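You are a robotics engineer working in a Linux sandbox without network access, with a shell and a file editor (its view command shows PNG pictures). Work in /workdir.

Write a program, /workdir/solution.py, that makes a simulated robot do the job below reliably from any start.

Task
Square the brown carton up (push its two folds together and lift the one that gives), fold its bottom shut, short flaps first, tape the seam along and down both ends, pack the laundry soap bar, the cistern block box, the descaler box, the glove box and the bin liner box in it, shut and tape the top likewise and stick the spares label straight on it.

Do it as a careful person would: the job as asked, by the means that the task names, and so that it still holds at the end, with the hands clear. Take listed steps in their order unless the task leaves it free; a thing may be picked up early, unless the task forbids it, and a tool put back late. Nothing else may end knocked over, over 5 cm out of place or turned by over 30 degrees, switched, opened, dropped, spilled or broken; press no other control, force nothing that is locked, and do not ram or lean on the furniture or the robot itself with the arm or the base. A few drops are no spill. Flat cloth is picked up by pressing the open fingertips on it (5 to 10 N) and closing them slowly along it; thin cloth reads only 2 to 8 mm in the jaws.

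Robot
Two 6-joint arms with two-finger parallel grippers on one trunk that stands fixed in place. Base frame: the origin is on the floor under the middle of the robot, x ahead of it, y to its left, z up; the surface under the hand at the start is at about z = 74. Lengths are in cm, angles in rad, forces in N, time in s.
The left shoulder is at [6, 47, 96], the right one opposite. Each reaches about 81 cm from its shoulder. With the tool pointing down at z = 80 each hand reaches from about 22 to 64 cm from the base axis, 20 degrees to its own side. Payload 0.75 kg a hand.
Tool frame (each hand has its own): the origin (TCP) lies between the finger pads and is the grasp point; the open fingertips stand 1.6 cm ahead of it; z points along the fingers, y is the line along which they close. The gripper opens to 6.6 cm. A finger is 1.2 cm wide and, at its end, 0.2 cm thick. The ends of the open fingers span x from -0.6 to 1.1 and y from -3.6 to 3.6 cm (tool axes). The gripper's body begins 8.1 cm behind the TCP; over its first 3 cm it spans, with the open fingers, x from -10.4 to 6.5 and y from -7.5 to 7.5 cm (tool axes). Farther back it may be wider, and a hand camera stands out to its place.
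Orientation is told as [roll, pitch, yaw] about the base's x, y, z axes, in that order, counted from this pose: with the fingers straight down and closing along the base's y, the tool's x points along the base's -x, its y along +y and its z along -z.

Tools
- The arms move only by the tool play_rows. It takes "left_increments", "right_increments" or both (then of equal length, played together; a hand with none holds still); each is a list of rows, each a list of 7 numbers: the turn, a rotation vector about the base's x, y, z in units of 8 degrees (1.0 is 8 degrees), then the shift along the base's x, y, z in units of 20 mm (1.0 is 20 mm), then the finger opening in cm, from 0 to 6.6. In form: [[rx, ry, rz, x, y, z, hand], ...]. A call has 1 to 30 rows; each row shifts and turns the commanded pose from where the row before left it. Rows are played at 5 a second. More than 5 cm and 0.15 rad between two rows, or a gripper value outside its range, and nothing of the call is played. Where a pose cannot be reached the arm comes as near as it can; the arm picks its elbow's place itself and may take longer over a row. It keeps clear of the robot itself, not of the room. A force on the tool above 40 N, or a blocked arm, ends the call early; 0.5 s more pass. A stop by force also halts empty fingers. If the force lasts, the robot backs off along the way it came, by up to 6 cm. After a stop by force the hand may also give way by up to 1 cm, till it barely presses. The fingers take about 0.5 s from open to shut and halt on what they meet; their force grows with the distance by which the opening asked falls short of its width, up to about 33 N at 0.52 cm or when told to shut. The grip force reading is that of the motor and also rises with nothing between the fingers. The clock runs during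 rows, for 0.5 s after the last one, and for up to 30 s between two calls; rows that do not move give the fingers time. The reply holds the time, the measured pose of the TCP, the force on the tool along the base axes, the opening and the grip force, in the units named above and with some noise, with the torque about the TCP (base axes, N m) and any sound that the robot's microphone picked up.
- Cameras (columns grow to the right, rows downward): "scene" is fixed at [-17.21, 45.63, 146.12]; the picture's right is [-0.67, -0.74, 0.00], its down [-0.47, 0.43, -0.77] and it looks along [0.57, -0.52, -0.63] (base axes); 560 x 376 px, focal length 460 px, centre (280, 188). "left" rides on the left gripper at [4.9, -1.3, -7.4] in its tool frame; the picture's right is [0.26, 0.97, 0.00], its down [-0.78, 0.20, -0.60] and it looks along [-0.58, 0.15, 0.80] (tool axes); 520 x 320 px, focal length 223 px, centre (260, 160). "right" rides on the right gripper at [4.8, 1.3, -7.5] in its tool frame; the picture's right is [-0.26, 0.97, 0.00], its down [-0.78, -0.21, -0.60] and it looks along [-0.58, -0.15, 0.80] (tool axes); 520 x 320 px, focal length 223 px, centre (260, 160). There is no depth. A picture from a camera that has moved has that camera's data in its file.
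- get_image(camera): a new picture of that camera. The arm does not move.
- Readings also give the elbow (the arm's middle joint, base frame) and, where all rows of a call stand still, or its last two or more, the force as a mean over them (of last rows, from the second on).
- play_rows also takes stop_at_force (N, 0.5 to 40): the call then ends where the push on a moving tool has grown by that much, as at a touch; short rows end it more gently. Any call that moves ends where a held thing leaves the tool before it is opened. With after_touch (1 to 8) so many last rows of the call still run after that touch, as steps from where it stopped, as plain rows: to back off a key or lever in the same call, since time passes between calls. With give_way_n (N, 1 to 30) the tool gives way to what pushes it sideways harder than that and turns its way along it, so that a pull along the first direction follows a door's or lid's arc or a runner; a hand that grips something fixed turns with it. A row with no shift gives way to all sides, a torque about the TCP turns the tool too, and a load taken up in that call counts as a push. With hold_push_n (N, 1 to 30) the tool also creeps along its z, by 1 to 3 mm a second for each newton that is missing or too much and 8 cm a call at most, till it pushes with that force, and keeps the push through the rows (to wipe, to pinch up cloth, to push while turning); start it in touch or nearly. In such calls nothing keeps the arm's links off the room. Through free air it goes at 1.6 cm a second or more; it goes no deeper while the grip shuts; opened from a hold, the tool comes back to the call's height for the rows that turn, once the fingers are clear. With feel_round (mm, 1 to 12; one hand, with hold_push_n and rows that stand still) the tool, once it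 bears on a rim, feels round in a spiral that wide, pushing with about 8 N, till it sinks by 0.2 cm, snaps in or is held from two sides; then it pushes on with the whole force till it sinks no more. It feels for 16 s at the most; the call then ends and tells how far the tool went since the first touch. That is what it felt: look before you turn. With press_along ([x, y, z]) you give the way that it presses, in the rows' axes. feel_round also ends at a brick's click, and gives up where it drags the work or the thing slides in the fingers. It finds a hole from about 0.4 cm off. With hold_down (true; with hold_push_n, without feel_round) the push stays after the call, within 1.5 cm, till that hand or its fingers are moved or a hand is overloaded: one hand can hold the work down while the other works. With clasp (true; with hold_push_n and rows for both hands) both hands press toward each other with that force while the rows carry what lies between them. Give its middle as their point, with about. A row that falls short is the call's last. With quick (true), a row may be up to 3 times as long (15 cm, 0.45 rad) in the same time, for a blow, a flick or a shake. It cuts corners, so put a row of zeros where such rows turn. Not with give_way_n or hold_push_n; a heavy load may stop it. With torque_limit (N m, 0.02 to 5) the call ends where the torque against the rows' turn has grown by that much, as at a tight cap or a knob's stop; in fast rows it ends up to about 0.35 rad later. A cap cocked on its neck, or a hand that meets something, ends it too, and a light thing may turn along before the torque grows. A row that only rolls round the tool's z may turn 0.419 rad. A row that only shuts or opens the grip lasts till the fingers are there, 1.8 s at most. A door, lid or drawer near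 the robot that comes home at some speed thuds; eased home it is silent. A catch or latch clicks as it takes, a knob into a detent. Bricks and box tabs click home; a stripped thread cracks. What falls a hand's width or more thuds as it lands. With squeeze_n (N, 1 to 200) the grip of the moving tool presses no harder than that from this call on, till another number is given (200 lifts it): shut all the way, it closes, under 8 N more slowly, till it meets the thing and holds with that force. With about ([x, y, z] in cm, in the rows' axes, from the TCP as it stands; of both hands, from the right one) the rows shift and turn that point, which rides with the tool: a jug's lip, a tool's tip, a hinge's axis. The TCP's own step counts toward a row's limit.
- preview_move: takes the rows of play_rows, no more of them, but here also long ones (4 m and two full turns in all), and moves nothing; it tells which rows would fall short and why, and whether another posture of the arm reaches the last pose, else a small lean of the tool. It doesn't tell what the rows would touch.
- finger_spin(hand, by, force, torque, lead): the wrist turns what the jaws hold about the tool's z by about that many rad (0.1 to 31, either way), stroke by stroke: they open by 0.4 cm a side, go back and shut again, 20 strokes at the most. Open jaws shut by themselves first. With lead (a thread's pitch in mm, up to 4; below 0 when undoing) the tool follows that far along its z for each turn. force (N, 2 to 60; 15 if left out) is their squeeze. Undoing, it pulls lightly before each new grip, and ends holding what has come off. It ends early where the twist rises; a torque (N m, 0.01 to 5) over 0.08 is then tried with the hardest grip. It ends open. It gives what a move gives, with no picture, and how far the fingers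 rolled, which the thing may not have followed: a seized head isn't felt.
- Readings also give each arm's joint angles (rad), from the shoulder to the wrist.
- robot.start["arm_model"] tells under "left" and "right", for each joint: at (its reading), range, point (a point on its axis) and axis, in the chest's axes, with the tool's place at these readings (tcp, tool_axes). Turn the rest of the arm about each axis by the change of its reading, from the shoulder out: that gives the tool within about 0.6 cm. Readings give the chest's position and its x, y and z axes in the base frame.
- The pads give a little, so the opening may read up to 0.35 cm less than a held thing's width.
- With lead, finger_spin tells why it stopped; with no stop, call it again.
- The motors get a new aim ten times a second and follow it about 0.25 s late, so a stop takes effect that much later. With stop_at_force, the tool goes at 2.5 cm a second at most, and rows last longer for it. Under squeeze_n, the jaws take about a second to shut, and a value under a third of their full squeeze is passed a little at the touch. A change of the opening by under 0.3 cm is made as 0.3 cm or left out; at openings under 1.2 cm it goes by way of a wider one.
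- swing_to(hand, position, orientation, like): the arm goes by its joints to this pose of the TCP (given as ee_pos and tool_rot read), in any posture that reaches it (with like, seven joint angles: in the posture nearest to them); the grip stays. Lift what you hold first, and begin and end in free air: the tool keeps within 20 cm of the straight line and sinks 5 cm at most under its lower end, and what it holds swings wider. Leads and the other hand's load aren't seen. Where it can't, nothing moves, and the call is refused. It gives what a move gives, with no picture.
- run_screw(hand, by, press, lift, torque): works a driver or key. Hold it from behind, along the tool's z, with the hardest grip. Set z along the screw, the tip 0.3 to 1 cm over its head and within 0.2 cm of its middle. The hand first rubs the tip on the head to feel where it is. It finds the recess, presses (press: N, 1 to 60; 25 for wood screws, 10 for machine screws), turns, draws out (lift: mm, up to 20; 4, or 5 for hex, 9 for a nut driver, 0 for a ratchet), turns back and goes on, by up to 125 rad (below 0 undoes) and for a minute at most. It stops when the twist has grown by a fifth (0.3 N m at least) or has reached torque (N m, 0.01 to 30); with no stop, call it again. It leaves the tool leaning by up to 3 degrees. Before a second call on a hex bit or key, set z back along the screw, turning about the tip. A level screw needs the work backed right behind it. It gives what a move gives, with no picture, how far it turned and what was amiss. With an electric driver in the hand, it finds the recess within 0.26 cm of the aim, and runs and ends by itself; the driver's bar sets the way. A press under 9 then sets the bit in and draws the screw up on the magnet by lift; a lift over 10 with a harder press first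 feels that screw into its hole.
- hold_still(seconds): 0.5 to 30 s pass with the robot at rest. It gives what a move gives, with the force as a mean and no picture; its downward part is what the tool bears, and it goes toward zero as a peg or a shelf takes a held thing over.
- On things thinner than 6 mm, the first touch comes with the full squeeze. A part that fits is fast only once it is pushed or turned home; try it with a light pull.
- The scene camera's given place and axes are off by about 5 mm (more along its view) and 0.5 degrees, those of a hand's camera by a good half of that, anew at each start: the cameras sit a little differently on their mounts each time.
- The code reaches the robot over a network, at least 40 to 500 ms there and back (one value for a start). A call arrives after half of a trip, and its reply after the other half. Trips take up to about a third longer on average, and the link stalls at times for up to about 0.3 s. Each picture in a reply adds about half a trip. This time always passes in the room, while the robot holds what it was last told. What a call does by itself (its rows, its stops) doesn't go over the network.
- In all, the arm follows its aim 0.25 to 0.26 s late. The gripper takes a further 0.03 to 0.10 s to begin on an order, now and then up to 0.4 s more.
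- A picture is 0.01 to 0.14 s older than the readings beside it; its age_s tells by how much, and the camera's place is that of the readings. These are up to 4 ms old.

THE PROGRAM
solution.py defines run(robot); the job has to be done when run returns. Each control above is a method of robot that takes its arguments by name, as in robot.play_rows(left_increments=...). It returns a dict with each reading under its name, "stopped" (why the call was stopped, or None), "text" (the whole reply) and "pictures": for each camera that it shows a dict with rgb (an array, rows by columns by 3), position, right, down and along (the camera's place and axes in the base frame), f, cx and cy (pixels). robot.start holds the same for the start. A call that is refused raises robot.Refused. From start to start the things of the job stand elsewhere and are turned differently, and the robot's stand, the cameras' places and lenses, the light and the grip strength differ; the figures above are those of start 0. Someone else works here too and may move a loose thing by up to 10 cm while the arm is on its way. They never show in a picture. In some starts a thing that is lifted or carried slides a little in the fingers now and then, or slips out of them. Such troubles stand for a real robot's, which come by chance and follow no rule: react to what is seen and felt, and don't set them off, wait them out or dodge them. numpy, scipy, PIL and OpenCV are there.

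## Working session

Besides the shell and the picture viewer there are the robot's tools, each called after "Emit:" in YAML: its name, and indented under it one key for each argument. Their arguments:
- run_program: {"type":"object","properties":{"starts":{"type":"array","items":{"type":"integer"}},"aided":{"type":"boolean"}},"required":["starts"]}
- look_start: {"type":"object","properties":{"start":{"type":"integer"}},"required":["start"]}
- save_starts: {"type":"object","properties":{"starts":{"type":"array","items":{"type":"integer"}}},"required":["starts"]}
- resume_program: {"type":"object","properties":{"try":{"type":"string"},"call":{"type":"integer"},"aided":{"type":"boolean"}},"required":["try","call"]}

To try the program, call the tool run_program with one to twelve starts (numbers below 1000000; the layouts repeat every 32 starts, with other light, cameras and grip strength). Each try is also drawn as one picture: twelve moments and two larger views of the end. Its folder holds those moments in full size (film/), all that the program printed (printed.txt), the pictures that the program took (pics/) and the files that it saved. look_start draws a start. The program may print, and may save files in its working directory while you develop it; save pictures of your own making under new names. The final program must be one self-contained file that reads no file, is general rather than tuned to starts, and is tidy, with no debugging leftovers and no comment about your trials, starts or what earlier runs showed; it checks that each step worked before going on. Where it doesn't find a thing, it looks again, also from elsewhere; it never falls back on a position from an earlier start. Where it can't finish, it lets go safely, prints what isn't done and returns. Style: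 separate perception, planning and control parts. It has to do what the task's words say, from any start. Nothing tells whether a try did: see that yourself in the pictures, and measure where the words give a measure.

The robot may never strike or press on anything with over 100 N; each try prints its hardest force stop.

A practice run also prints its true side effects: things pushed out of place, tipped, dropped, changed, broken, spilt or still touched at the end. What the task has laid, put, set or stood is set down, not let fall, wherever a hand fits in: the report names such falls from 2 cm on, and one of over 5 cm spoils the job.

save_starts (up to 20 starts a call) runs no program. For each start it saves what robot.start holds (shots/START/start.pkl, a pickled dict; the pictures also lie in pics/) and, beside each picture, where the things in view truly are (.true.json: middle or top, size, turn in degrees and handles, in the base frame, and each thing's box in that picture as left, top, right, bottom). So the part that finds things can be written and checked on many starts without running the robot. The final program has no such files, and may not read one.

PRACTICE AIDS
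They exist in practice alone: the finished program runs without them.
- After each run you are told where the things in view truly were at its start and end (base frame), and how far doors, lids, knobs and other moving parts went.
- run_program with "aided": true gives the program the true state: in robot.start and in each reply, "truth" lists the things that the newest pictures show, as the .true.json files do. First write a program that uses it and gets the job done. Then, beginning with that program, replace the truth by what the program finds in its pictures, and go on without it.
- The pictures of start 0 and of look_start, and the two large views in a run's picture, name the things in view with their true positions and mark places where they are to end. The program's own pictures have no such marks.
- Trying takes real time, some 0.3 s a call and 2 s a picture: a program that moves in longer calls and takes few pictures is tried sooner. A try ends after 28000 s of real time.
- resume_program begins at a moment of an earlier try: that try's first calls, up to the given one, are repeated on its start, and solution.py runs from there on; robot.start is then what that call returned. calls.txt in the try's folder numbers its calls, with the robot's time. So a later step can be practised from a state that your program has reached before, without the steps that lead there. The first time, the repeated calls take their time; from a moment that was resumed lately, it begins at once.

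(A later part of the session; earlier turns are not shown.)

View /workdir/v/a.png

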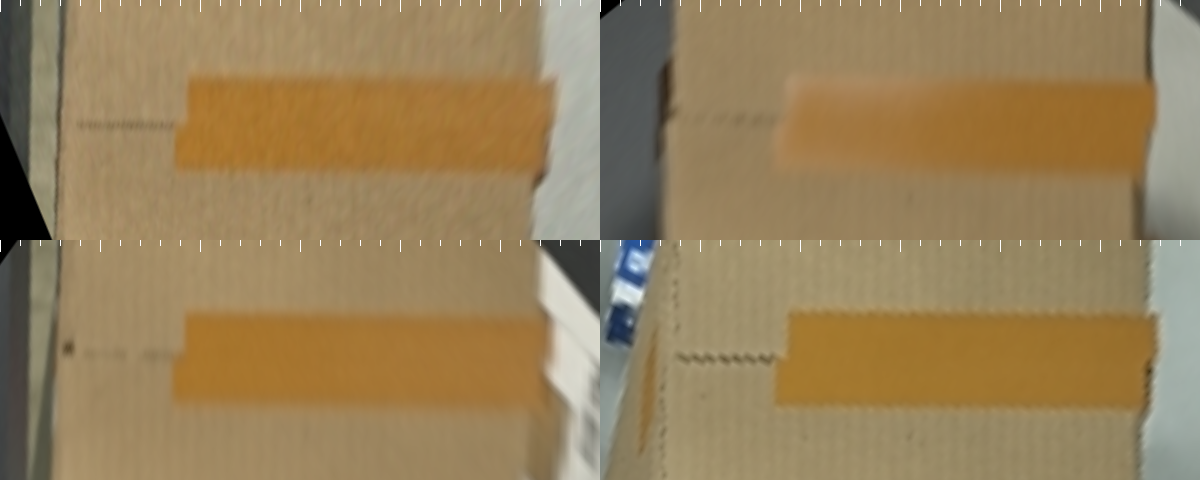

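```bash
cd /workdir; wc -l src/*; cat src/a_geometry.py
```

```text
   273 src/a_geometry.py
   199 src/b_perception.py
   259 src/b_things.py
   124 src/c_travel.py
   389 src/d_plan.py
    94 src/d_site.py
    89 src/dev.py
     6 src/devend.py
   281 src/e_control.py
     3 src/exp.py
   348 src/f_job.py
   221 src/lib0.py
    48 src/x0.py
  2334 total
"""Erect a flat carton, tape its bottom, pack it, tape its top and label it.

Parts, in order: geometry, arm model, perception, planning, control, the job.
Lengths are in cm, angles in degrees unless they are joint angles.
"""
from collections import namedtuple
from functools import partial
from itertools import product

import cv2
import numpy as np
from scipy import ndimage, optimize, sparse
from scipy.sparse import csgraph
from scipy.spatial import KDTree
from scipy.spatial.distance import cdist
from scipy.spatial.transform import Rotation

# ======================================================================
# Geometry
# ======================================================================

X, Y, Z = np.eye(3)
DOWN = np.diag([-1.0, 1.0, -1.0])
HANDS = ("left", "right")
SIDE = {"left": Y, "right": -Y}
OTHER = {"left": "right", "right": "left"}
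OPEN = 6.6
TIP = 1.6

Pose = namedtuple("Pose", "p R grip push", defaults=[np.zeros(3)])


class Failure(Exception):
    """A step of the job could not be done."""


class Setback(Failure):
    """A step did not work, but may if it is tried again."""


def vec(*values):
    return np.array(values, float)


def unit(v):
    return np.asarray(v, float) / np.linalg.norm(v)


def sind(a):
    return np.sin(np.radians(a))


def cosd(a):
    return np.cos(np.radians(a))


def heading(v):
    return np.degrees(np.arctan2(v[1], v[0]))


def wrap(angle, period=360.0):
    return (angle + period / 2) % period - period / 2


def from_rotvec(w):
    return cv2.Rodrigues(np.asarray(w, float))[0]


def to_rotvec(R):
    return Rotation.from_matrix(R).as_rotvec()


def rot(axis, angle):
    return from_rotvec(unit(axis) * np.radians(angle))


def tool_axes(z, x):
    """Tool orientation with the fingers along z and the camera's side toward x."""
    z = unit(z)
    x = unit(x - z * (x @ z))
    return np.column_stack([x, np.cross(z, x), z])


def shifted(pose, by, grip=None):
    return Pose(pose.p + by, pose.R, pose.grip if grip is None else grip)


def line(a, b, step=1.5, turn=0.08):
    """Poses from a (left out) to b."""
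    w = to_rotvec(b.R @ a.R.T)
    n = int(np.ceil(max(np.linalg.norm(b.p - a.p) / step, np.linalg.norm(w) / turn,
                        np.linalg.norm(b.push - a.push) / 4, 1e-6)))
    return [Pose(a.p + (b.p - a.p) * t, from_rotvec(w * t) @ a.R, b.grip, a.push + (b.push - a.push) * t)
            for t in np.arange(1, n + 1) / n]


def descent(pose, height):
    return [shifted(pose, height * Z)] + line(shifted(pose, height * Z), pose)


def sweep(pose_at, keys, step=1.0, turn=0.08):
    """Poses of pose_at(*key) as its arguments run evenly through the keys."""
    path = [pose_at(*keys[0])]
    for a, b in zip(keys, keys[1:]):
        a, b = vec(*a), vec(*b)
        middle, end = pose_at(*(a + b) / 2), pose_at(*b)
        n = len(line(path[-1], middle, step, turn)) + len(line(middle, end, step, turn))
        path += [pose_at(*(a + (b - a) * t)) for t in np.arange(1, n + 1) / n]
    return path


def sweep_both(pose_at, keys, step=1.0, turn=0.08):
    """The same for both hands, in step; pose_at takes the hand first."""
    keys = np.array(keys, float)
    even = [keys[0]]
    for a, b in zip(keys, keys[1:]):
        n = max(len(sweep(partial(pose_at, hand), (a, b), step, turn)) for hand in HANDS)
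        even += list(np.linspace(a, b, n)[1:])
    return {hand: [pose_at(hand, *key) for key in even] for hand in HANDS}


def gauss_newton(residuals, values, step=1e-3):
    """One step toward the least sum of squares."""
    now = residuals(values)
    slopes = np.column_stack([(residuals(values + d) - now) / step for d in np.eye(len(values)) * step])
    return values - np.linalg.lstsq(slopes, now, rcond=None)[0]


class Frame:
    """A place and three axes."""

    def __init__(self, p, R):
        self.p, self.R = np.asarray(p, float), np.asarray(R, float)

    @property
    def yaw(self):
        return heading(self.R[:, 0])

    def out(self, points):
        return np.asarray(points, float) @ self.R.T + self.p

    def into(self, points):
        return (np.asarray(points, float) - self.p) @ self.R

    def frame(self, local):
        return Frame(self.out(local.p), self.R @ local.R)

    def block(self, local):
        return Block(self.out(local.p), self.R @ local.R, local.size)

    def pose(self, local):
        return Pose(self.out(local.p), self.R @ local.R, local.grip, self.R @ local.push)


def alike(a, b, distance, angle):
    """Whether two frames differ by less than a distance and an angle."""
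    return np.linalg.norm(a.p - b.p) < distance and np.linalg.norm(to_rotvec(a.R @ b.R.T)) < np.radians(angle)


def upright(x, y, z, yaw):
    return Frame((x, y, z), rot(Z, yaw))


class Block(Frame):
    """A box, given by its middle, axes and size."""

    def __init__(self, p, R, size):
        super().__init__(p, R)
        self.size = np.asarray(size, float)

    def distance(self, points):
        d = np.abs(self.into(points)) - self.size / 2
        return np.linalg.norm(np.maximum(d, 0), axis=-1) + np.minimum(d.max(axis=-1), 0)

    def surface(self, spacing=2.5):
        ticks = [np.linspace(-1, 1, int(np.ceil(s / spacing)) + 1) for s in self.size]
        grid = np.stack(np.meshgrid(*ticks), -1).reshape(-1, 3)
        return self.out(grid[np.abs(grid).max(1) == 1] * self.size / 2)


def span(low, high):
    """The upright block between two corners."""
    low, high = vec(*low), vec(*high)
    return Block((low + high) / 2, np.eye(3), high - low)


# ======================================================================
# Arm model
# ======================================================================

UPPER_ARM, FOREARM, HAND_LENGTH, ELBOW_OFFSET = 30.58, 30.0, 20.0, 0.196
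REACH = 59.4
JOINT_LOW = vec(-3.0, -1.75, 0.1, -2.92, -1.74, -2.92)
JOINT_HIGH = vec(3.0, 1.18, 3.0, 2.92, 2.11, 2.92)
FRICTION_LAG = np.radians([0.17, 0.56, 0.45, 0.2, 0.22, 0.18])
GRAVITY_SAG = np.radians([0.0, 0.92, 0.8, 1.0, 1.05, 0.0]) / 50
STIFFNESS = 100 * vec(43, 265, 227, 78, 37, 10.4)
FLANGE = np.array([[0.0, 0, 1], [0, 1, 0], [-1, 0, 0]])

GRIPPER_BODY = np.vstack([span(low, high).surface() for low, high in (
    ((-2.5, -7.5, -9.9), (2.5, 7.5, -7.4)),
    ((4.5, -2.5, -8.8), (6.5, 2.5, -6.6)),
    ((-11.5, -2.3, -14.2), (-6.5, 2.3, -10.1)),
    ((-3.5, -3.5, -22.4), (3.5, 3.5, -9.9)))])
FINGER = np.array([(s * w, y, TIP - d) for s in (-1, 1) for d, w, t in (
    (0, 0.5, 0.2), (1.5, 1.0, 0.9), (3, 1.5, 1.6), (5, 2.1, 2.5), (7, 2.5, 2.5)) for y in (0, t)])


def gripper_points(grip):
    finger = FINGER + Y * grip / 2
    return np.vstack([finger, finger * (1, -1, 1), GRIPPER_BODY])


def shoulder(hand):
    return vec(6, 0, 96) + 47 * SIDE[hand]


def forward(hand, q):
    """TCP, tool axes, and each joint's point and axis."""
    sign = -SIDE[hand][1]
    waist = from_rotvec(Z * sign * q[0])
    fore = waist @ from_rotvec(Y * (q[1] + q[2] - np.pi / 2))
    rolled = fore @ from_rotvec(X * sign * q[3])
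    R = rolled @ from_rotvec(Y * q[4]) @ from_rotvec(X * sign * q[5]) @ FLANGE
    base = shoulder(hand)
    elbow = base + waist @ from_rotvec(Y * (q[1] + ELBOW_OFFSET)) @ Z * UPPER_ARM
    wrist = elbow + fore[:, 0] * FOREARM
    points = np.array([base, base, elbow, wrist, wrist, wrist])
    axes = np.array([sign * Z, waist[:, 1], waist[:, 1], sign * fore[:, 0], rolled[:, 1], sign * R[:, 2]])
    return wrist + HAND_LENGTH * R[:, 2], R, points, axes


def postures(hand, pose):
    """All joint angles that reach the pose."""
    sign = -SIDE[hand][1]
    w = pose.p - HAND_LENGTH * pose.R[:, 2] - shoulder(hand)
    dist = np.linalg.norm(w)
    if not 12 < dist < REACH:
        return []
    waist, rise = np.arctan2(w[1], w[0]), np.arcsin(w[2] / dist)
    at_shoulder = np.arccos((UPPER_ARM ** 2 + dist ** 2 - FOREARM ** 2) / (2 * UPPER_ARM * dist))
    pitch = np.arccos((FOREARM ** 2 + dist ** 2 - UPPER_ARM ** 2) / (2 * FOREARM * dist)) - rise
    lift = np.pi / 2 - rise - at_shoulder - ELBOW_OFFSET
    W = (from_rotvec(Z * waist) @ from_rotvec(Y * pitch)).T @ pose.R @ FLANGE.T
    found = [vec(sign * waist, lift, pitch + np.pi / 2 - lift,
                 sign * np.arctan2(f * W[1, 0], -f * W[2, 0]),
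                 f * np.arccos(np.clip(W[0, 0], -1, 1)),
                 sign * np.arctan2(f * W[0, 1], f * W[0, 2])) for f in (1, -1)]
    return [q for q in found if (q > JOINT_LOW).all() and (q < JOINT_HIGH).all()]


def track(hand, path, q):
    """Joint angles along a path that begins near q; None if the arm cannot follow it."""
    joints = []
    for pose in path:
        near = [n for n in postures(hand, pose) if np.abs(n - q).max() < 0.7]
        if not near:
            return None
        q = near[0]
        joints.append(q)
    return joints


def entries(hand, path):
    """The postures at the path's first pose from which all of it can be followed."""
    return [q for q in postures(hand, path[0]) if track(hand, path, q)]


def ease(hand, path):
    """How far (rad) the best way of following a path stays from the joints' ends and from a straight wrist."""
    runs = [np.array(run) for q in postures(hand, path[0]) if (run := track(hand, path, q))]
    return max((min((run - JOINT_LOW).min(), (JOINT_HIGH - run).min(), np.abs(run[:, 4]).min()) for run in runs),
               default=-1.0)
```

```bash
cd /workdir; cat src/f_job.py
```

```text
# ======================================================================
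# The job
# ======================================================================

class Job:
    """The steps of the job, each made of looking, planning, moving and checking."""

    def __init__(self, robot):
        self.world = World()
        self.body = Body(robot, self.world)
        self.eyes, self.arm = Eyes(self.body, self.world), self.body.arm
        self.reserved, self.gun_home, self.places = [], None, {}

    def steps(self):
        return [("look the table over", self.look_over),
                ("square the carton up", self.square_up),
                ("stand it on end", self.stand_up),
                ("shut and tape its bottom", partial(self.shut_and_tape, "bottom", 140, 78)),
                ("turn it over", self.turn_over),
                *((f"pack the {name}", partial(self.pack, name)) for name in ITEMS),
                ("shut and tape its top", partial(self.shut_and_tape, "top", 130, 62)),
                ("stick the label on", self.stick_label)]

    def look_over(self):
        self.eyes.survey()
        self.places = {name: carton_place(self.world, x, yaw)
                       for name, x, yaw in (("bottom", 35, 1), ("packing", 33.3, -3), ("top", 40.7, -3))}
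        self.reserved = [gun_way(self.world.things[GUN]), work_way(*self.places.values())]

    def approach(self, name, hand, path_to):
        """Go to the beginning of the path to a thing, until the thing is seen there; it may be moved meanwhile."""
        for _ in range(4):
            expected = self.world.things[name]
            self.body.travel(hand, path_to(expected))
            found = self.eyes.find(name, hand, from_here=True)
            if alike(expected, found, 1.2, 6):
                self.body.travel(hand, path_to(found))
                return found
            self.eyes.find(name, hand)
        raise Setback(f"the {name} does not stay in its place")

    # The small boxes

    def pick(self, name, grips):
        """Lift a small box by the easiest of some grips; gives that grip."""
        hand = ITEMS[name].hand
        arm = self.arm[hand]

        def grip_for(block):
            return plan_grip(self.world, name, block, grips)[0]
        item = self.approach(name, hand, lambda block: item_reach(block, *grip_for(block)))
        path = item_reach(item, *grip_for(item))
        self.body.follow({hand: path})
        if abs(self.body.grip(hand, 0, squeeze_n=14) - item.size[1]) > 0.5:
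            raise Setback(f"the {name} is not between the fingers")
        arm.load = arm.at.into(item.surface())
        self.body.nudge(hand, 7 * Z)
        return grip_for(item)

    def park(self, name, ways=(), depth=0):
        """Set a small box aside, off some ways and so that it can be gripped for packing."""
        hand = ITEMS[name].hand
        grip, way, _ = plan_grip(self.world, name, self.world.things[name], ANY_GRIP)
        for other in way.blocked_by(self.world) if depth < 1 else ():
            self.park(other, [way, *ways], depth + 1)
        grip = self.pick(name, ANY_GRIP)
        spot = plan_parking(self.world, name, grip, [*ways, *self.reserved])
        path = [shifted(pose, 0.1 * Z, 0) for pose in item_reach(spot, *grip)]
        self.body.travel(hand, path, [name])
        self.body.follow({hand: path})
        self.body.grip(hand, OPEN, squeeze_n=200)
        self.arm[hand].load, self.world.things[name] = None, spot
        self.body.nudge(hand, 7 * Z)
        self.eyes.find(name, hand, from_here=True)

    def make_room(self, *ways):
        for way in ways:
            for name in way.blocked_by(self.world):
                if name in way.blocked_by(self.world):
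                    self.park(name, ways)

    def pack(self, name):
        hand = ITEMS[name].hand
        floor = footing(self.eyes.watch())
        self.body.rest(OTHER[hand])
        if plan_grip(self.world, name, self.eyes.find(name, hand), packing_grips(name))[2] > 0.4:
            self.park(name)
        self.pick(name, packing_grips(name))
        paths = packing_paths(floor, name)
        self.body.travel(hand, sum(paths.values(), []), [name])
        self.body.follow({hand: paths["in"] + paths["down"]})
        self.body.grip(hand, paths["out"][0].grip, squeeze_n=200)
        self.arm[hand].load = None
        del self.world.things[name]
        self.body.follow({hand: paths["out"]})

    # Erecting and moving the carton

    def slide_flat(self):
        goal, way, _ = plan_sliding(self.world)
        self.make_room(way)
        for _ in range(8):
            flat = self.world.things[FLAT]
            if alike(flat, goal, 1.2, 3):
                return
            turn = np.clip(wrap(goal.yaw - flat.yaw), -45, 45) * (np.linalg.norm(goal.p - flat.p) < 5)
            paths = sliding_paths(flat, upright(*goal.p, flat.yaw + turn))
            for hand, path in paths.items():
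                self.body.travel(hand, path)
            self.body.follow(paths)
            self.body.rest("left")
            self.world.things[FLAT] = goal
            self.eyes.find(FLAT, "right")

    def square_up(self):
        if plan_squaring(self.world, self.places["bottom"])[2] > FEASIBLE:
            self.slide_flat()
        (bed, skew), way, _ = plan_squaring(self.world, self.places["bottom"])
        self.make_room(way, *self.reserved)
        self.body.rest("left")
        flat = self.eyes.find(FLAT, "right")

        def paths(stage, rise=0.0, order=1):
            return sweep_both(fold_pose, squaring_keys(flat, bed, skew, rise)[stage][::order], 0.8)
        for hand in HANDS[::-1]:
            self.body.travel(hand, sum((paths(stage)[hand] for stage in squaring_keys(flat, bed, skew)), []))
        self.body.follow(paths("reach"), free=True)
        self.body.follow(paths("touch"))
        for arm in self.arm.values():
            arm.stands_on(TABLE)
        self.prise(paths)
        self.body.follow(paths("bend"))
        self.body.wait(8)
        self.body.follow(paths("lay"))
        self.body.follow(paths("leave"))
        del self.world.things[FLAT]
        self.eyes.watch(lying_tube(bed))

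    def prise(self, paths):
        """Push the folds together and lift the right one, until they have come nearer to each other."""
        def apart():
            return np.linalg.norm(self.arm["left"].lowest_tip - self.arm["right"].lowest_tip)
        rise = 0.1
        for height in (1.08, 1.08, 1.08, 0.97, 0.97, 1.2, 1.2, 1.08):
            self.body.follow(paths("press", rise))
            miss, before = TABLE + height - self.arm["right"].lowest_tip[2], apart()
            dbg(f'miss {miss:.2f} {before:.2f}')
            if abs(miss) < 0.14:
                self.body.follow(paths("open", rise))
                dbg(f'apart {apart():.2f}')
                if apart() < before - 1.2:
                    return
                self.body.follow(paths("open", rise, -1))
            self.body.follow(paths("press", rise, -1))
            rise += np.clip(0.8 * miss, -0.3, 0.3)
        raise Failure("the carton does not open")

    def pinch(self, reach, onward):
        self.body.travel("right", reach + onward)
        self.body.follow({"right": reach}, free=True)
        if not 0.1 < self.body.grip("right", 0) < 0.8:
            raise Setback("the carton's flap is not between the fingers")

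    def carry(self, path):
        """Pinch the carton by a long flap, take it along the path and let it go."""
        ready = shifted(path[0], Z - 6 * path[0].R[:, 2], OPEN)
        self.pinch([ready] + line(ready, path[0]._replace(grip=OPEN)), path)
        self.body.follow({"right": path})
        self.body.grip("right", 3)
        self.body.nudge("right", 8 * Z)

    def stand_up(self):
        tube, goal = self.world.things[CARTON], self.places["bottom"]
        self.carry(standing_way(footing(tube, -HALF_WIDTH * tube.across), goal))
        self.eyes.watch(upturned(goal))

    def shift_carton(self, goal):
        for _ in range(3):
            carton = self.world.things[CARTON]
            if alike(footing(carton), goal, 1.8, 4):
                return
            self.carry(dragging(carton, goal))
            self.eyes.watch(Carton((*goal.p[:2], carton.p[2]), goal.R, carton.skirt, carton.flaps, carton.shear))

    def turn_over(self):
        rim, goal = self.world.things[CARTON].rim, self.places["packing"]
        rest = upright(41, rim.p[1], TABLE, rim.yaw)
        keys = tipping_keys(rim, rest)
        for hand in HANDS:
            self.body.travel(hand, sweep(partial(clasp_pose, hand), sum(keys.values(), [])))
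        for stage in keys:
            self.body.follow(sweep_both(clasp_pose, keys[stage]), free=stage == "reach")
        self.carry(righting(footing(self.eyes.watch(on_end(rest))), goal))
        self.eyes.watch(on_bottom(goal))
        self.shift_carton(goal)

    # Shutting and taping

    def shut_and_tape(self, side, bend, lean):
        self.shift_carton(self.places[side])
        for end in (-1, 1):
            self.fold_short_flap(end, bend)
        self.shift_carton(self.places[side])
        rim = self.shut_long_flaps()
        self.take_gun()
        self.tape_seam(rim, lean)
        self.body.rest("left")
        self.put_gun_back()
        self.eyes.watch()

    def fold_short_flap(self, end, bend):
        carton = self.world.things[CARTON]
        paths = short_flap_paths(carton, end, bend)
        self.pinch(paths["reach"], paths["over"] + paths["back"])
        self.body.follow({"right": paths["over"]})
        self.body.wait(6)
        if np.linalg.norm(self.arm["right"].give) > 1.8:
            raise Setback("a short flap does not fold")
        self.body.follow({"right": paths["back"]})
        carton.flaps[int(end > 0)] = 65
        self.eyes.watch()

    def shut_long_flaps(self):
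        """Fold the left flap while the right hand keeps the short ones down, then the right; the left hand holds both."""
        def path(hand, *stages):
            return long_flap_path(self.world.things[CARTON].rim, hand, *stages)

        def wedge(*keys):
            return [self.world.things[CARTON].rim.pose(pose) for pose in sweep(wedge_pose, keys)]
        self.body.travel("right", wedge((11,), (-2.5,)))
        self.body.follow({"right": wedge((11,), (4,))}, free=True)
        self.body.travel("left", path("left", *long_flap_keys("left")))
        self.body.follow({"right": wedge((4,), (-2.5,))})
        self.body.follow({"left": path("left", "draw")})
        self.body.follow({"right": wedge((-2.5, OPEN, 0), (0, 3, 0), (4, 3, 3), (12, 3, 3))})
        self.body.follow({"left": path("left", "crease")})
        self.body.wait(4)
        self.body.follow({"left": path("left", "hold")})
        self.world.things[CARTON].flaps[[0, 1, 3]] = 90
        self.eyes.watch(hands=["right"])
        self.body.travel("right", path("right", "draw", "crease", "hold"))
        self.body.follow({"right": path("right", "draw", "crease")})
        self.body.wait(4)
        self.body.follow({"right": path("right", "hold")})
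        self.body.follow({"left": path("left", "both")})
        self.body.nudge("right", 6 * Z - 4 * Y)
        self.world.things[CARTON].flaps[:] = 90
        return self.eyes.watch(hands=["right"]).rim

    def turn_gun(self, angle):
        def reach(gun):
            path = gun_turning(gun, angle)
            return descent(path[0]._replace(grip=5), 8) + path
        path = gun_turning(self.approach(GUN, "right", reach), angle)
        self.body.move("right", path[0]._replace(grip=5))
        self.body.grip("right", 0)
        self.body.follow({"right": path})
        self.body.grip("right", 5)
        self.body.nudge("right", 8 * Z)
        self.world.things[GUN] = gun_turned(self.world.things[GUN], angle)

    def take_gun(self):
        def reach(gun):
            path = gun_raising(gun, GUN_IN_TOOL)
            return descent(path[0]._replace(grip=5), 8) + path
        if angle := gun_turn(self.eyes.find(GUN, "right")):
            self.turn_gun(angle + 4 * np.sign(angle))
        gun, arm = self.approach(GUN, "right", reach), self.arm["right"]
        up = gun_raising(gun, GUN_IN_TOOL)
        self.body.move("right", up[0]._replace(grip=5))
        if abs(self.body.grip("right", 0) - 2.1) > 0.4:
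            raise Setback("the tape gun is not between the fingers")
        self.body.follow({"right": up})
        self.body.nudge("right", 8 * Z)
        arm.load = GUN_IN_TOOL.out(GUN_BODY)
        self.gun_home = gun, arm.q
        self.body.drive("right", gun_swing(), 0)

    def gun_in_hand(self):
        views = [self.eyes.view(camera) for camera in ("right", "scene")]
        held = find_held(gun_shape, self.arm["right"].at, GUN_IN_TOOL, views)
        return GUN_IN_TOOL

    def put_gun_back(self):
        arm, (home, over_home) = self.arm["right"], self.gun_home
        outside, taping = gun_swing()
        self.body.travel("right", [Pose(*forward("right", taping)[:2], 0)], [GUN])
        self.body.drive("right", [taping, outside, over_home], 0)
        down = gun_raising(home, self.gun_in_hand())[::-1]
        self.body.move("right", shifted(down[0], 3 * Z), free=True)
        self.body.follow({"right": down})
        self.body.grip("right", 5)
        arm.load, arm.contact = None, np.zeros(3)
        self.body.nudge("right", 8 * Z)

    def tape_seam(self, rim, lean):
        arm, keys = self.arm["right"], taping_keys(lean)

        def path(*stages):
            held = self.gun_in_hand()
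            arm.contact = held.out(ROLLER)
            stroke = sweep(partial(roller_pose, held), [key for stage in stages for key in keys[stage]], 0.4, 0.05)
            return [rim.pose(pose) for pose in stroke]

        def braced(stage):
            """The holding hand takes up most of the roller's push on an end wall."""
            stroke, hold, along = path(stage), self.arm["left"].want, rim.R[:, 0]
            against = [hold._replace(push=hold.push - (pose.push @ along) * 0.6 * along - abs(pose.push @ along) * 0.5 * Z)
                       for pose in stroke]
            self.body.follow({"right": stroke, "left": against})
        self.body.travel("right", path(*keys), [GUN])
        self.body.follow({"right": path("reach")}, free=True)
        braced("far end")
        self.body.follow({"right": path("far half")})
        self.body.follow({"left": long_flap_path(rim, "left", "aside")})
        self.body.follow({"right": path("near half")})
        braced("near end")
        self.body.follow({"right": path("cut")})
        self.body.nudge("left", 7 * Z + 3 * Y)

    # The label

    def stick_label(self):
        rim = self.world.things[CARTON].rim
        goal = Frame(rim.out((0, HALF_WIDTH / 2, 0.3)), rim.R)

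        def rubbing(*keys):
            return [goal.pose(pose) for pose in sweep(rubbing_pose, keys, 0.6)]
        self.body.rest("right")
        taking, laying = label_paths(self.eyes.find(LABEL, "left")), label_paths(goal)
        self.body.travel("left", taking["reach"] + taking["peel"])
        self.body.follow({"left": taking["reach"]}, free=True)
        self.body.grip("left", 0)
        self.body.follow({"left": taking["peel"]})
        del self.world.things[LABEL]
        self.arm["left"].load = span((-4, -5, 0), (4, 5, 12)).surface()
        self.body.travel("left", descent(laying["lay"][0], 4) + laying["lay"] + laying["leave"])
        self.arm["left"].load = None
        self.body.travel("right", rubbing((4, -6, 8, 0), (4, 0, 3, 0), (4, 0, 0, 0), (-5.2, 0, 0, 0)))
        self.body.follow({"left": laying["lay"]})
        self.body.follow({"right": rubbing((4, -6, 8, 0), (4, 0, 3, 0), (4, 0, 0, 6), (-1, 0, 0, 6))})
        self.body.grip("left", 1.5)
        self.body.follow({"left": laying["leave"]})
        self.body.follow({"right": rubbing((-1, 0, 0, 6), (-5.2, 0, 0, 6), (-5.2, 0, 6, 0))})
        for hand in HANDS:
            self.body.rest(hand)
```

```bash
cd /workdir; cat src/e_control.py src/c_travel.py
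```

```text
# ======================================================================
# Control
# ======================================================================

class Arm:
    """One arm: where it is meant to be, where it is read to be, and what it was told.

    The joints trail their aim by their friction and sag under their weight, so the
    aim is put ahead of the wanted pose by as much.
    """

    def __init__(self, hand, reading, calibration):
        self.hand, self.calibration = hand, calibration
        self.load, self.contact = None, np.zeros(3)
        self.slack, self.push = np.zeros(6), np.zeros(3)
        self.read(reading)
        self.grip = self.opening if reading[hand + "_grip_force"] < 3 else 0.0
        self.restart()
        self.aim = self.aim_for(self.q)

    def read(self, reading):
        self.opening = reading[self.hand + "_opening"]
        R = Rotation.from_euler("xyz", reading[self.hand + "_tool_rot"]).as_matrix() @ DOWN
        self.read_pose = Frame(reading[self.hand + "_ee_pos"], R)
        self.q_read = np.delete(reading[self.hand + "_joint angles"], 2)
        self.at = self.calibration.on_arm(self.hand, self.q_read, self.read_pose)

    @property
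    def want(self):
        return Pose(*forward(self.hand, self.q)[:2], self.grip, self.push)

    @property
    def give(self):
        """How far something holds the tool off its wanted place."""
        return self.at.p - self.want.p

    @property
    def lowest_tip(self):
        return min(self.at.out([(0, side * self.opening / 2, TIP) for side in (1, -1)]), key=lambda p: p[2])

    def stands_on(self, height):
        """A fingertip that rests on a known height tells the arm's own height best."""
        error = np.clip(height - self.lowest_tip[2], -0.5, 0.5) * Z
        self.calibration.foot[self.hand] += error
        self.at.p += error

    def aim_for(self, q):
        p, R, points, axes = forward(self.hand, q)
        sag = GRAVITY_SAG * np.cross(axes, p - points)[:, 2]
        bend = np.cross(axes, p + R @ self.contact - points) @ self.push / STIFFNESS
        ahead = FRICTION_LAG * self.slack + sag + bend
        p, R = forward(self.hand, q + ahead - self.calibration.offset[self.hand])[:2]
        return Frame(p - self.calibration.foot[self.hand], R)

    def row_to(self, q, grip, push=np.zeros(3)):
        self.push = push
        self.slack = np.clip(self.slack + (q - self.q) / np.radians(0.1), -1, 1)
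        aim = self.aim_for(q)
        turn, shift = to_rotvec(aim.R @ self.aim.R.T), aim.p - self.aim.p
        part = 1 / max(1, np.linalg.norm(turn) / 0.148, np.linalg.norm(shift) / 4.9)
        self.aim = Frame(self.aim.p + part * shift, from_rotvec(part * turn) @ self.aim.R)
        self.q, self.grip = q, float(np.clip(grip, 0, OPEN))
        return [*(np.degrees(part * turn) / 8).tolist(), *(part * shift / 2).tolist(), self.grip]

    def learn_offset(self):
        """In free air, what is left of the error is an error in the recorded aim."""
        twist = to_rotvec(self.at.R @ self.want.R.T)
        gain = 1.0 if np.linalg.norm(self.give) > 0.4 else 0.6
        self.aim = Frame(self.aim.p + gain * self.give, from_rotvec(gain * twist) @ self.aim.R)

    def restart(self):
        """Take the place where the arm has stopped as the wanted one."""
        q = self.q_read + self.calibration.offset[self.hand]
        self.q, self.aim = (track(self.hand, [self.at], q) or [q])[0], self.read_pose


class Body:
    """Both arms, moved along paths of poses."""

    def __init__(self, robot, world):
        self.robot, self.world, self.calibration = robot, world, Calibration()
        self.arm = {hand: Arm(hand, robot.start, self.calibration) for hand in HANDS}
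        self.reply, self.heard = robot.start, ""

    def adopt(self, calibration):
        self.calibration = calibration
        for arm in self.arm.values():
            arm.calibration, aim = calibration, arm.aim
            arm.read(self.reply)
            arm.restart()
            arm.aim = aim

    def picture(self, camera):
        picture = self.robot.get_image(camera=camera)["pictures"][camera]
        return self.calibration.correct(View(camera, picture, self.arm[camera].q_read if camera in HANDS else None))

    def take(self, reply):
        self.reply = reply
        self.heard += str(reply.get("heard") or "")
        for arm in self.arm.values():
            arm.read(reply)

    def play(self, runs, free=False, **options):
        """Play runs of (joint angles, grip) by hand; True if all of it was played."""
        length = max(len(run) for run in runs.values())
        calls = int(np.ceil(length / 30))
        for part in np.array_split(np.arange(length), calls):
            rows = {hand + "_increments": [self.arm[hand].row_to(*run[min(k, len(run) - 1)]) for k in part]
                    for hand, run in runs.items()}
            self.take(self.robot.play_rows(**rows, **options))
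            if self.reply["stopped"] or "out of reach" in self.reply["text"]:
                for hand in HANDS if self.reply["stopped"] else runs:
                    self.arm[hand].restart()
                return False
        if free:
            for hand in runs:
                self.arm[hand].learn_offset()
        return True

    def follow(self, paths, **options):
        """Follow a path of poses with each named hand, at the same time."""
        runs, lead_in = {}, {hand: line(self.arm[hand].want, path[0]) for hand, path in paths.items()}
        longest = max(map(len, lead_in.values()))
        for hand, path in paths.items():
            path = lead_in[hand] + lead_in[hand][-1:] * (longest - len(lead_in[hand])) + path[1:]
            joints = track(hand, path, self.arm[hand].q)
            if joints is None:
                raise Failure(f"the {hand} arm cannot follow its path")
            runs[hand] = [(q, pose.grip, pose.push) for q, pose in zip(joints, path)]
        played = self.play(runs, **options)
        if not played and "stop_at_force" not in options:
            raise Setback(f"a move ended early ({self.reply['stopped'] or 'out of reach'})")
        return played

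    def move(self, hand, pose, step=1.5, **options):
        return self.follow({hand: line(self.arm[hand].want, pose, step)}, **options)

    def nudge(self, hand, by, step=1.5, **options):
        return self.move(hand, shifted(self.arm[hand].want, by), step, **options)

    def grip(self, hand, opening, **options):
        self.play({hand: [(self.arm[hand].q, opening, self.arm[hand].push)] * (8 if options else 3)}, **options)
        return self.arm[hand].opening

    def wait(self, seconds):
        self.take(self.robot.hold_still(seconds=seconds))

    def room(self, hand, grip, ignore):
        other = self.arm[OTHER[hand]]
        balls = body_balls(other.hand, other.q, other.grip, other.load)
        return Room(hand, self.world.obstacles(ignore), balls, grip, self.arm[hand].load)

    def swing(self, hand, q):
        arm = self.arm[hand]
        aim = arm.aim_for(q)
        try:
            self.take(self.robot.swing_to(hand=hand, position=aim.p.tolist(), like=np.insert(q, 2, 0).tolist(),
                                          orientation=Rotation.from_matrix(aim.R @ DOWN).as_euler("xyz").tolist()))
        except self.robot.Refused:
            return False
        arm.q, arm.aim = q, aim
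        return True

    def drive(self, hand, stops, grip):
        """Go through joint-space stops. Rows cannot tell how a straight wrist is to bend, so a swing takes it past."""
        run = [q for a, b in zip([self.arm[hand].q, *stops], stops) for q in joint_steps(hand, a, b)]
        while run:
            bent = [abs(q[4]) > 0.22 for q in run] + [False, True]
            first = bent.index(False)
            past = bent.index(True, first)
            if past >= len(run):
                return self.play({hand: [(q, grip) for q in run]})
            if first and not self.play({hand: [(q, grip) for q in run[:first]]}):
                return False
            run = run[past:] if self.swing(hand, run[past]) else run[first:]
            if abs(run[0][4]) <= 0.22:
                return self.play({hand: [(q, grip) for q in run]})
        return True

    def travel(self, hand, path, ignore=()):
        """Go through free air to the beginning of a path, in a posture fit for all of it."""
        arm, grip = self.arm[hand], path[0].grip
        room = self.room(hand, grip, ignore)
        for _ in range(3):
            goals = sorted(entries(hand, path), key=lambda q: np.abs(q - arm.q).sum() + 3 * (q[4] * arm.q[4] < 0))
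            route = next(filter(None, (room.route(arm.q, goal) for goal in goals if room.clearance(goal) > 0)), None)
            if route is None:
                raise Failure(f"the {hand} arm finds no way to where it has to go")
            if self.drive(hand, route[1:], grip) and np.linalg.norm(arm.give) < 3:
                arm.learn_offset()
                if np.abs(arm.q_read - arm.q).max() < 0.5:
                    return
            if self.reply["stopped"]:
                break
            arm.restart()
        raise Setback(f"the {hand} arm is held up on its way")

    def rest(self, hand):
        self.travel(hand, [Pose(vec(30, 0, 104) + 46 * SIDE[hand], DOWN, OPEN)])

    def can_reach(self, hand, pose):
        return any(self.room(hand, pose.grip, ()).clearance(q) > 2 for q in postures(hand, pose))


class Eyes:
    """Takes the cameras to where they see a thing, and keeps the world up to date."""

    FINDERS = {FLAT: find_flat, GUN: find_gun, LABEL: find_label, **{name: partial(find_item, name) for name in ITEMS}}

    def __init__(self, body, world):
        self.body, self.world, self.white = body, world, {}

    def view(self, camera):
        view = self.body.picture(camera)
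        return view.balance(self.white[camera]) if self.white else view

    def tour(self, hand, poses, most=None):
        """Views from those of the poses that the hand can reach."""
        views = []
        for pose in poses:
            if len(views) != most and self.body.can_reach(hand, pose):
                self.body.travel(hand, [pose])
                views.append(self.view(hand))
        return views

    def look_around(self, shift):
        views = []
        for hand in HANDS:
            self.body.rest(OTHER[hand])
            views += self.tour(hand, [shifted(pose, shift) for pose in survey_poses(hand)])
        self.body.rest("right")
        return views + [self.view("scene")]

    def survey(self):
        """Calibrate the arms and cameras on pictures from all around, and find everything in them."""
        views, missing = [], ["table"]
        for shift in (0 * X, 4 * X + 2 * Z, 5 * Z - 3 * X):
            views += self.look_around(shift)
            try:
                calibration, spots = calibrate(views)
            except Setback:
                continue
            self.body.adopt(calibration)
            views = [calibration.correct(view) for view in views]
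            self.white = {name: table_colour([view for view in views if view.name == name]) for name in (*HANDS, "scene")}
            views = [view.balance(self.white[view.name]) for view in views]
            found = {LEAFLET: find_leaflet(spots), **{name: find(views) for name, find in self.FINDERS.items()}}
            missing = [name for name in found if found[name] is None]
            if not missing:
                self.world.things, self.world.outline = {FEEDER: found[LABEL], **found}, find_table(views)
                return
        raise Failure(f"the {missing[0]} is not to be seen")

    def looks(self, hand, place, from_here):
        """Ever wider looks for something that was last seen at a place."""
        if from_here:
            yield [self.view(hand)]
        yield self.tour(hand, overhead_poses(hand, place), 2) + [self.view("scene")]
        yield self.look_around(0 * X)

    def find(self, name, hand, from_here=False):
        for views in self.looks(hand, self.world.things[name].p, from_here):
            if found := self.FINDERS[name](views):
                self.world.things[name] = found
                return found
        raise Failure(f"the {name} is not to be seen")

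    def watch(self, guess=None, hands=HANDS):
        """Find the erected carton near where it is expected."""
        guess = self.world.things[CARTON] = guess or self.world.things[CARTON]
        views = []
        for shift in (0 * X, 6 * X - 4 * Z):
            for hand in hands[::-1]:
                views += self.tour(hand, [shifted(pose, shift) for pose in watch_poses(hand, guess.rim.p)])
            views.append(self.view("scene"))
            if found := find_carton(guess, views):
                self.world.things[CARTON] = found
                return found
        raise Failure("the carton does not stand as it should")


# ======================================================================
# Planning: free moves
# ======================================================================

def body_balls(hand, q, grip, load=None):
    """Centres and radii of balls that cover an arm, its gripper and its load."""
    p, R, points, _ = forward(hand, q)
    local = gripper_points(grip) if load is None else np.vstack([gripper_points(grip), load])
    links = np.vstack([np.linspace(points[0], points[2], 7)[4:], np.linspace(points[2], points[3], 8)[1:]])
    return np.vstack([local @ R.T + p, links]), np.r_[np.zeros(len(local)), np.full(len(links), 4.5)]


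class Room:
    """What one arm has to keep clear of."""

    def __init__(self, hand, blocks, other_arm, grip, load):
        self.hand, self.grip, self.load = hand, grip, load
        self.blocks = [Block(shoulder(hand) - 6 * Z, np.eye(3), (16, 16, 20)), *blocks]
        self.other_arm = other_arm

    def clearance(self, q):
        centres, radii = body_balls(self.hand, q, self.grip, self.load)
        gaps = [centres[:, 2] - TABLE] + [b.distance(centres) for b in self.blocks]
        if self.other_arm is not None:
            gaps.append((cdist(centres, self.other_arm[0]) - self.other_arm[1]).min(1) - 2.0)
        return (np.min(gaps, axis=0) - radii).min()

    def is_free(self, a, b, margin):
        """Whether the straight way in joint space keeps the margin, or what its ends have of it."""
        n = int(np.abs((b - a) * (60, 60, 45, 25, 25, 20)).sum() / 4) + 2
        first, last = (min(margin, self.clearance(q) - 0.3) for q in (a, b))
        order = sorted(range(1, n), key=lambda k: (k % 4, abs(k - n / 2)))
        return all(self.clearance(a + (b - a) * k / n) >= min(margin, first + 0.2 * (k - 1), last + 0.2 * (n - 1 - k))
                   for k in order)

    def route(self, start, goal, margin=2.5):
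        """Joint-space waypoints from start to goal, or None."""
        if self.is_free(start, goal, margin):
            return [start, goal]
        stops = []
        for q in (start, goal):
            p, R = forward(self.hand, q)[:2]
            inward = unit((shoulder(self.hand) - p) * (1, 1, 0))
            for by in (6 * Z, -7 * R[:, 2], 10 * Z + 6 * inward, 18 * Z + 12 * inward, 8 * Z + 15 * SIDE[self.hand]):
                stops += postures(self.hand, Pose(p + by, R, 0))
        rng = np.random.default_rng(0)
        for spread in np.linspace(0.15, 0.7, 60):
            q = start + (goal - start) * rng.uniform() + rng.normal(0, spread, 6) - vec(0, 0.3, 0, 0, 0, 0)
            stops.append(np.clip(q, JOINT_LOW + 0.25, JOINT_HIGH - 0.1))
        nodes = [start, goal] + [q for q in stops if abs(q[4]) > 0.3 and self.clearance(q) > margin + 0.5]
        cost = cdist(*[np.array(nodes) * (2, 2, 1.5, 0.7, 1, 0.5)] * 2) + 0.3
        checked = {(0, 1)}
        cost[0, 1] = np.inf
        for _ in range(300):
            before = csgraph.dijkstra(cost, indices=0, return_predecessors=True)[1]
            if before[1] < 0:
                return None
            chain = [1]
            while chain[0] != 0:
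                chain.insert(0, before[chain[0]])
            for a, b in zip(chain, chain[1:]):
                if (a, b) not in checked and not self.is_free(nodes[a], nodes[b], margin):
                    cost[a, b] = np.inf
                    break
                checked.add((a, b))
            else:
                return [nodes[k] for k in chain]
        return None


def joint_steps(hand, a, b):
    """An eased run of joint angles from a (left out) to b, each step fit for a row."""
    n = 2
    while True:
        run = [a + (b - a) * (1 - np.cos(np.pi * k / n)) / 2 for k in range(n + 1)]
        poses = [forward(hand, q)[:2] for q in run]
        if np.abs(np.diff(run, axis=0)).max() < 0.2 and all(
                np.linalg.norm(u[0] - v[0]) < 3.2 and np.trace(u[1] @ v[1].T) > 1 + 2 * np.cos(0.12)
                for u, v in zip(poses, poses[1:])):
            return run[1:]
        n += 1 + n // 6


class Way:
    """Paths of the hands and the points that their load passes: how freely the arms follow them, and what is in the way."""

    def __init__(self, paths, load=(), ignore=()):
        self.freedom, self.ignore = min(ease(hand, path) for hand, path in paths), ignore
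        hands = np.array([gripper_points(pose.grip) @ pose.R.T + pose.p for _, path in paths for pose in path])
        self.headroom = hands[:, 2 * len(FINGER):, 2].min() - TABLE + 0.3
        self.points = np.vstack([*hands, *load])

    def gap(self, blocks):
        return min(block.distance(self.points).min() for block in blocks)

    def blocked_by(self, world):
        return [name for name in ITEMS if name in world.things and name not in self.ignore and self.gap(world.bulk(name)) < 1]

    def cost(self, world):
        if self.freedom < 0.03:
            return np.inf
        room = min(self.headroom, self.gap(world.obstacles([*ITEMS, *self.ignore])))
        return 0.5 * len(self.blocked_by(world)) + 10 * max(0, 0.15 - self.freedom) + 4 * max(0, 1.3 - room) ** 2


def carried(block, path):
    """The points that a block passes when it rides with the tool from a path's first pose on."""
    held = Frame(*path[0][:2]).into(block.surface())
    return [Frame(*pose[:2]).out(held) for pose in path]


def easiest(world, options, way_of):
    """The option whose way costs least, that way and its cost. Options come in the order of preference."""
    best = None
    for option in options:
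        way = way_of(option)
        cost = way.cost(world)
        if best is None or cost < best[2] - 0.05:
            best = option, way, cost
        if cost < 0.05:
            break
    return best
```

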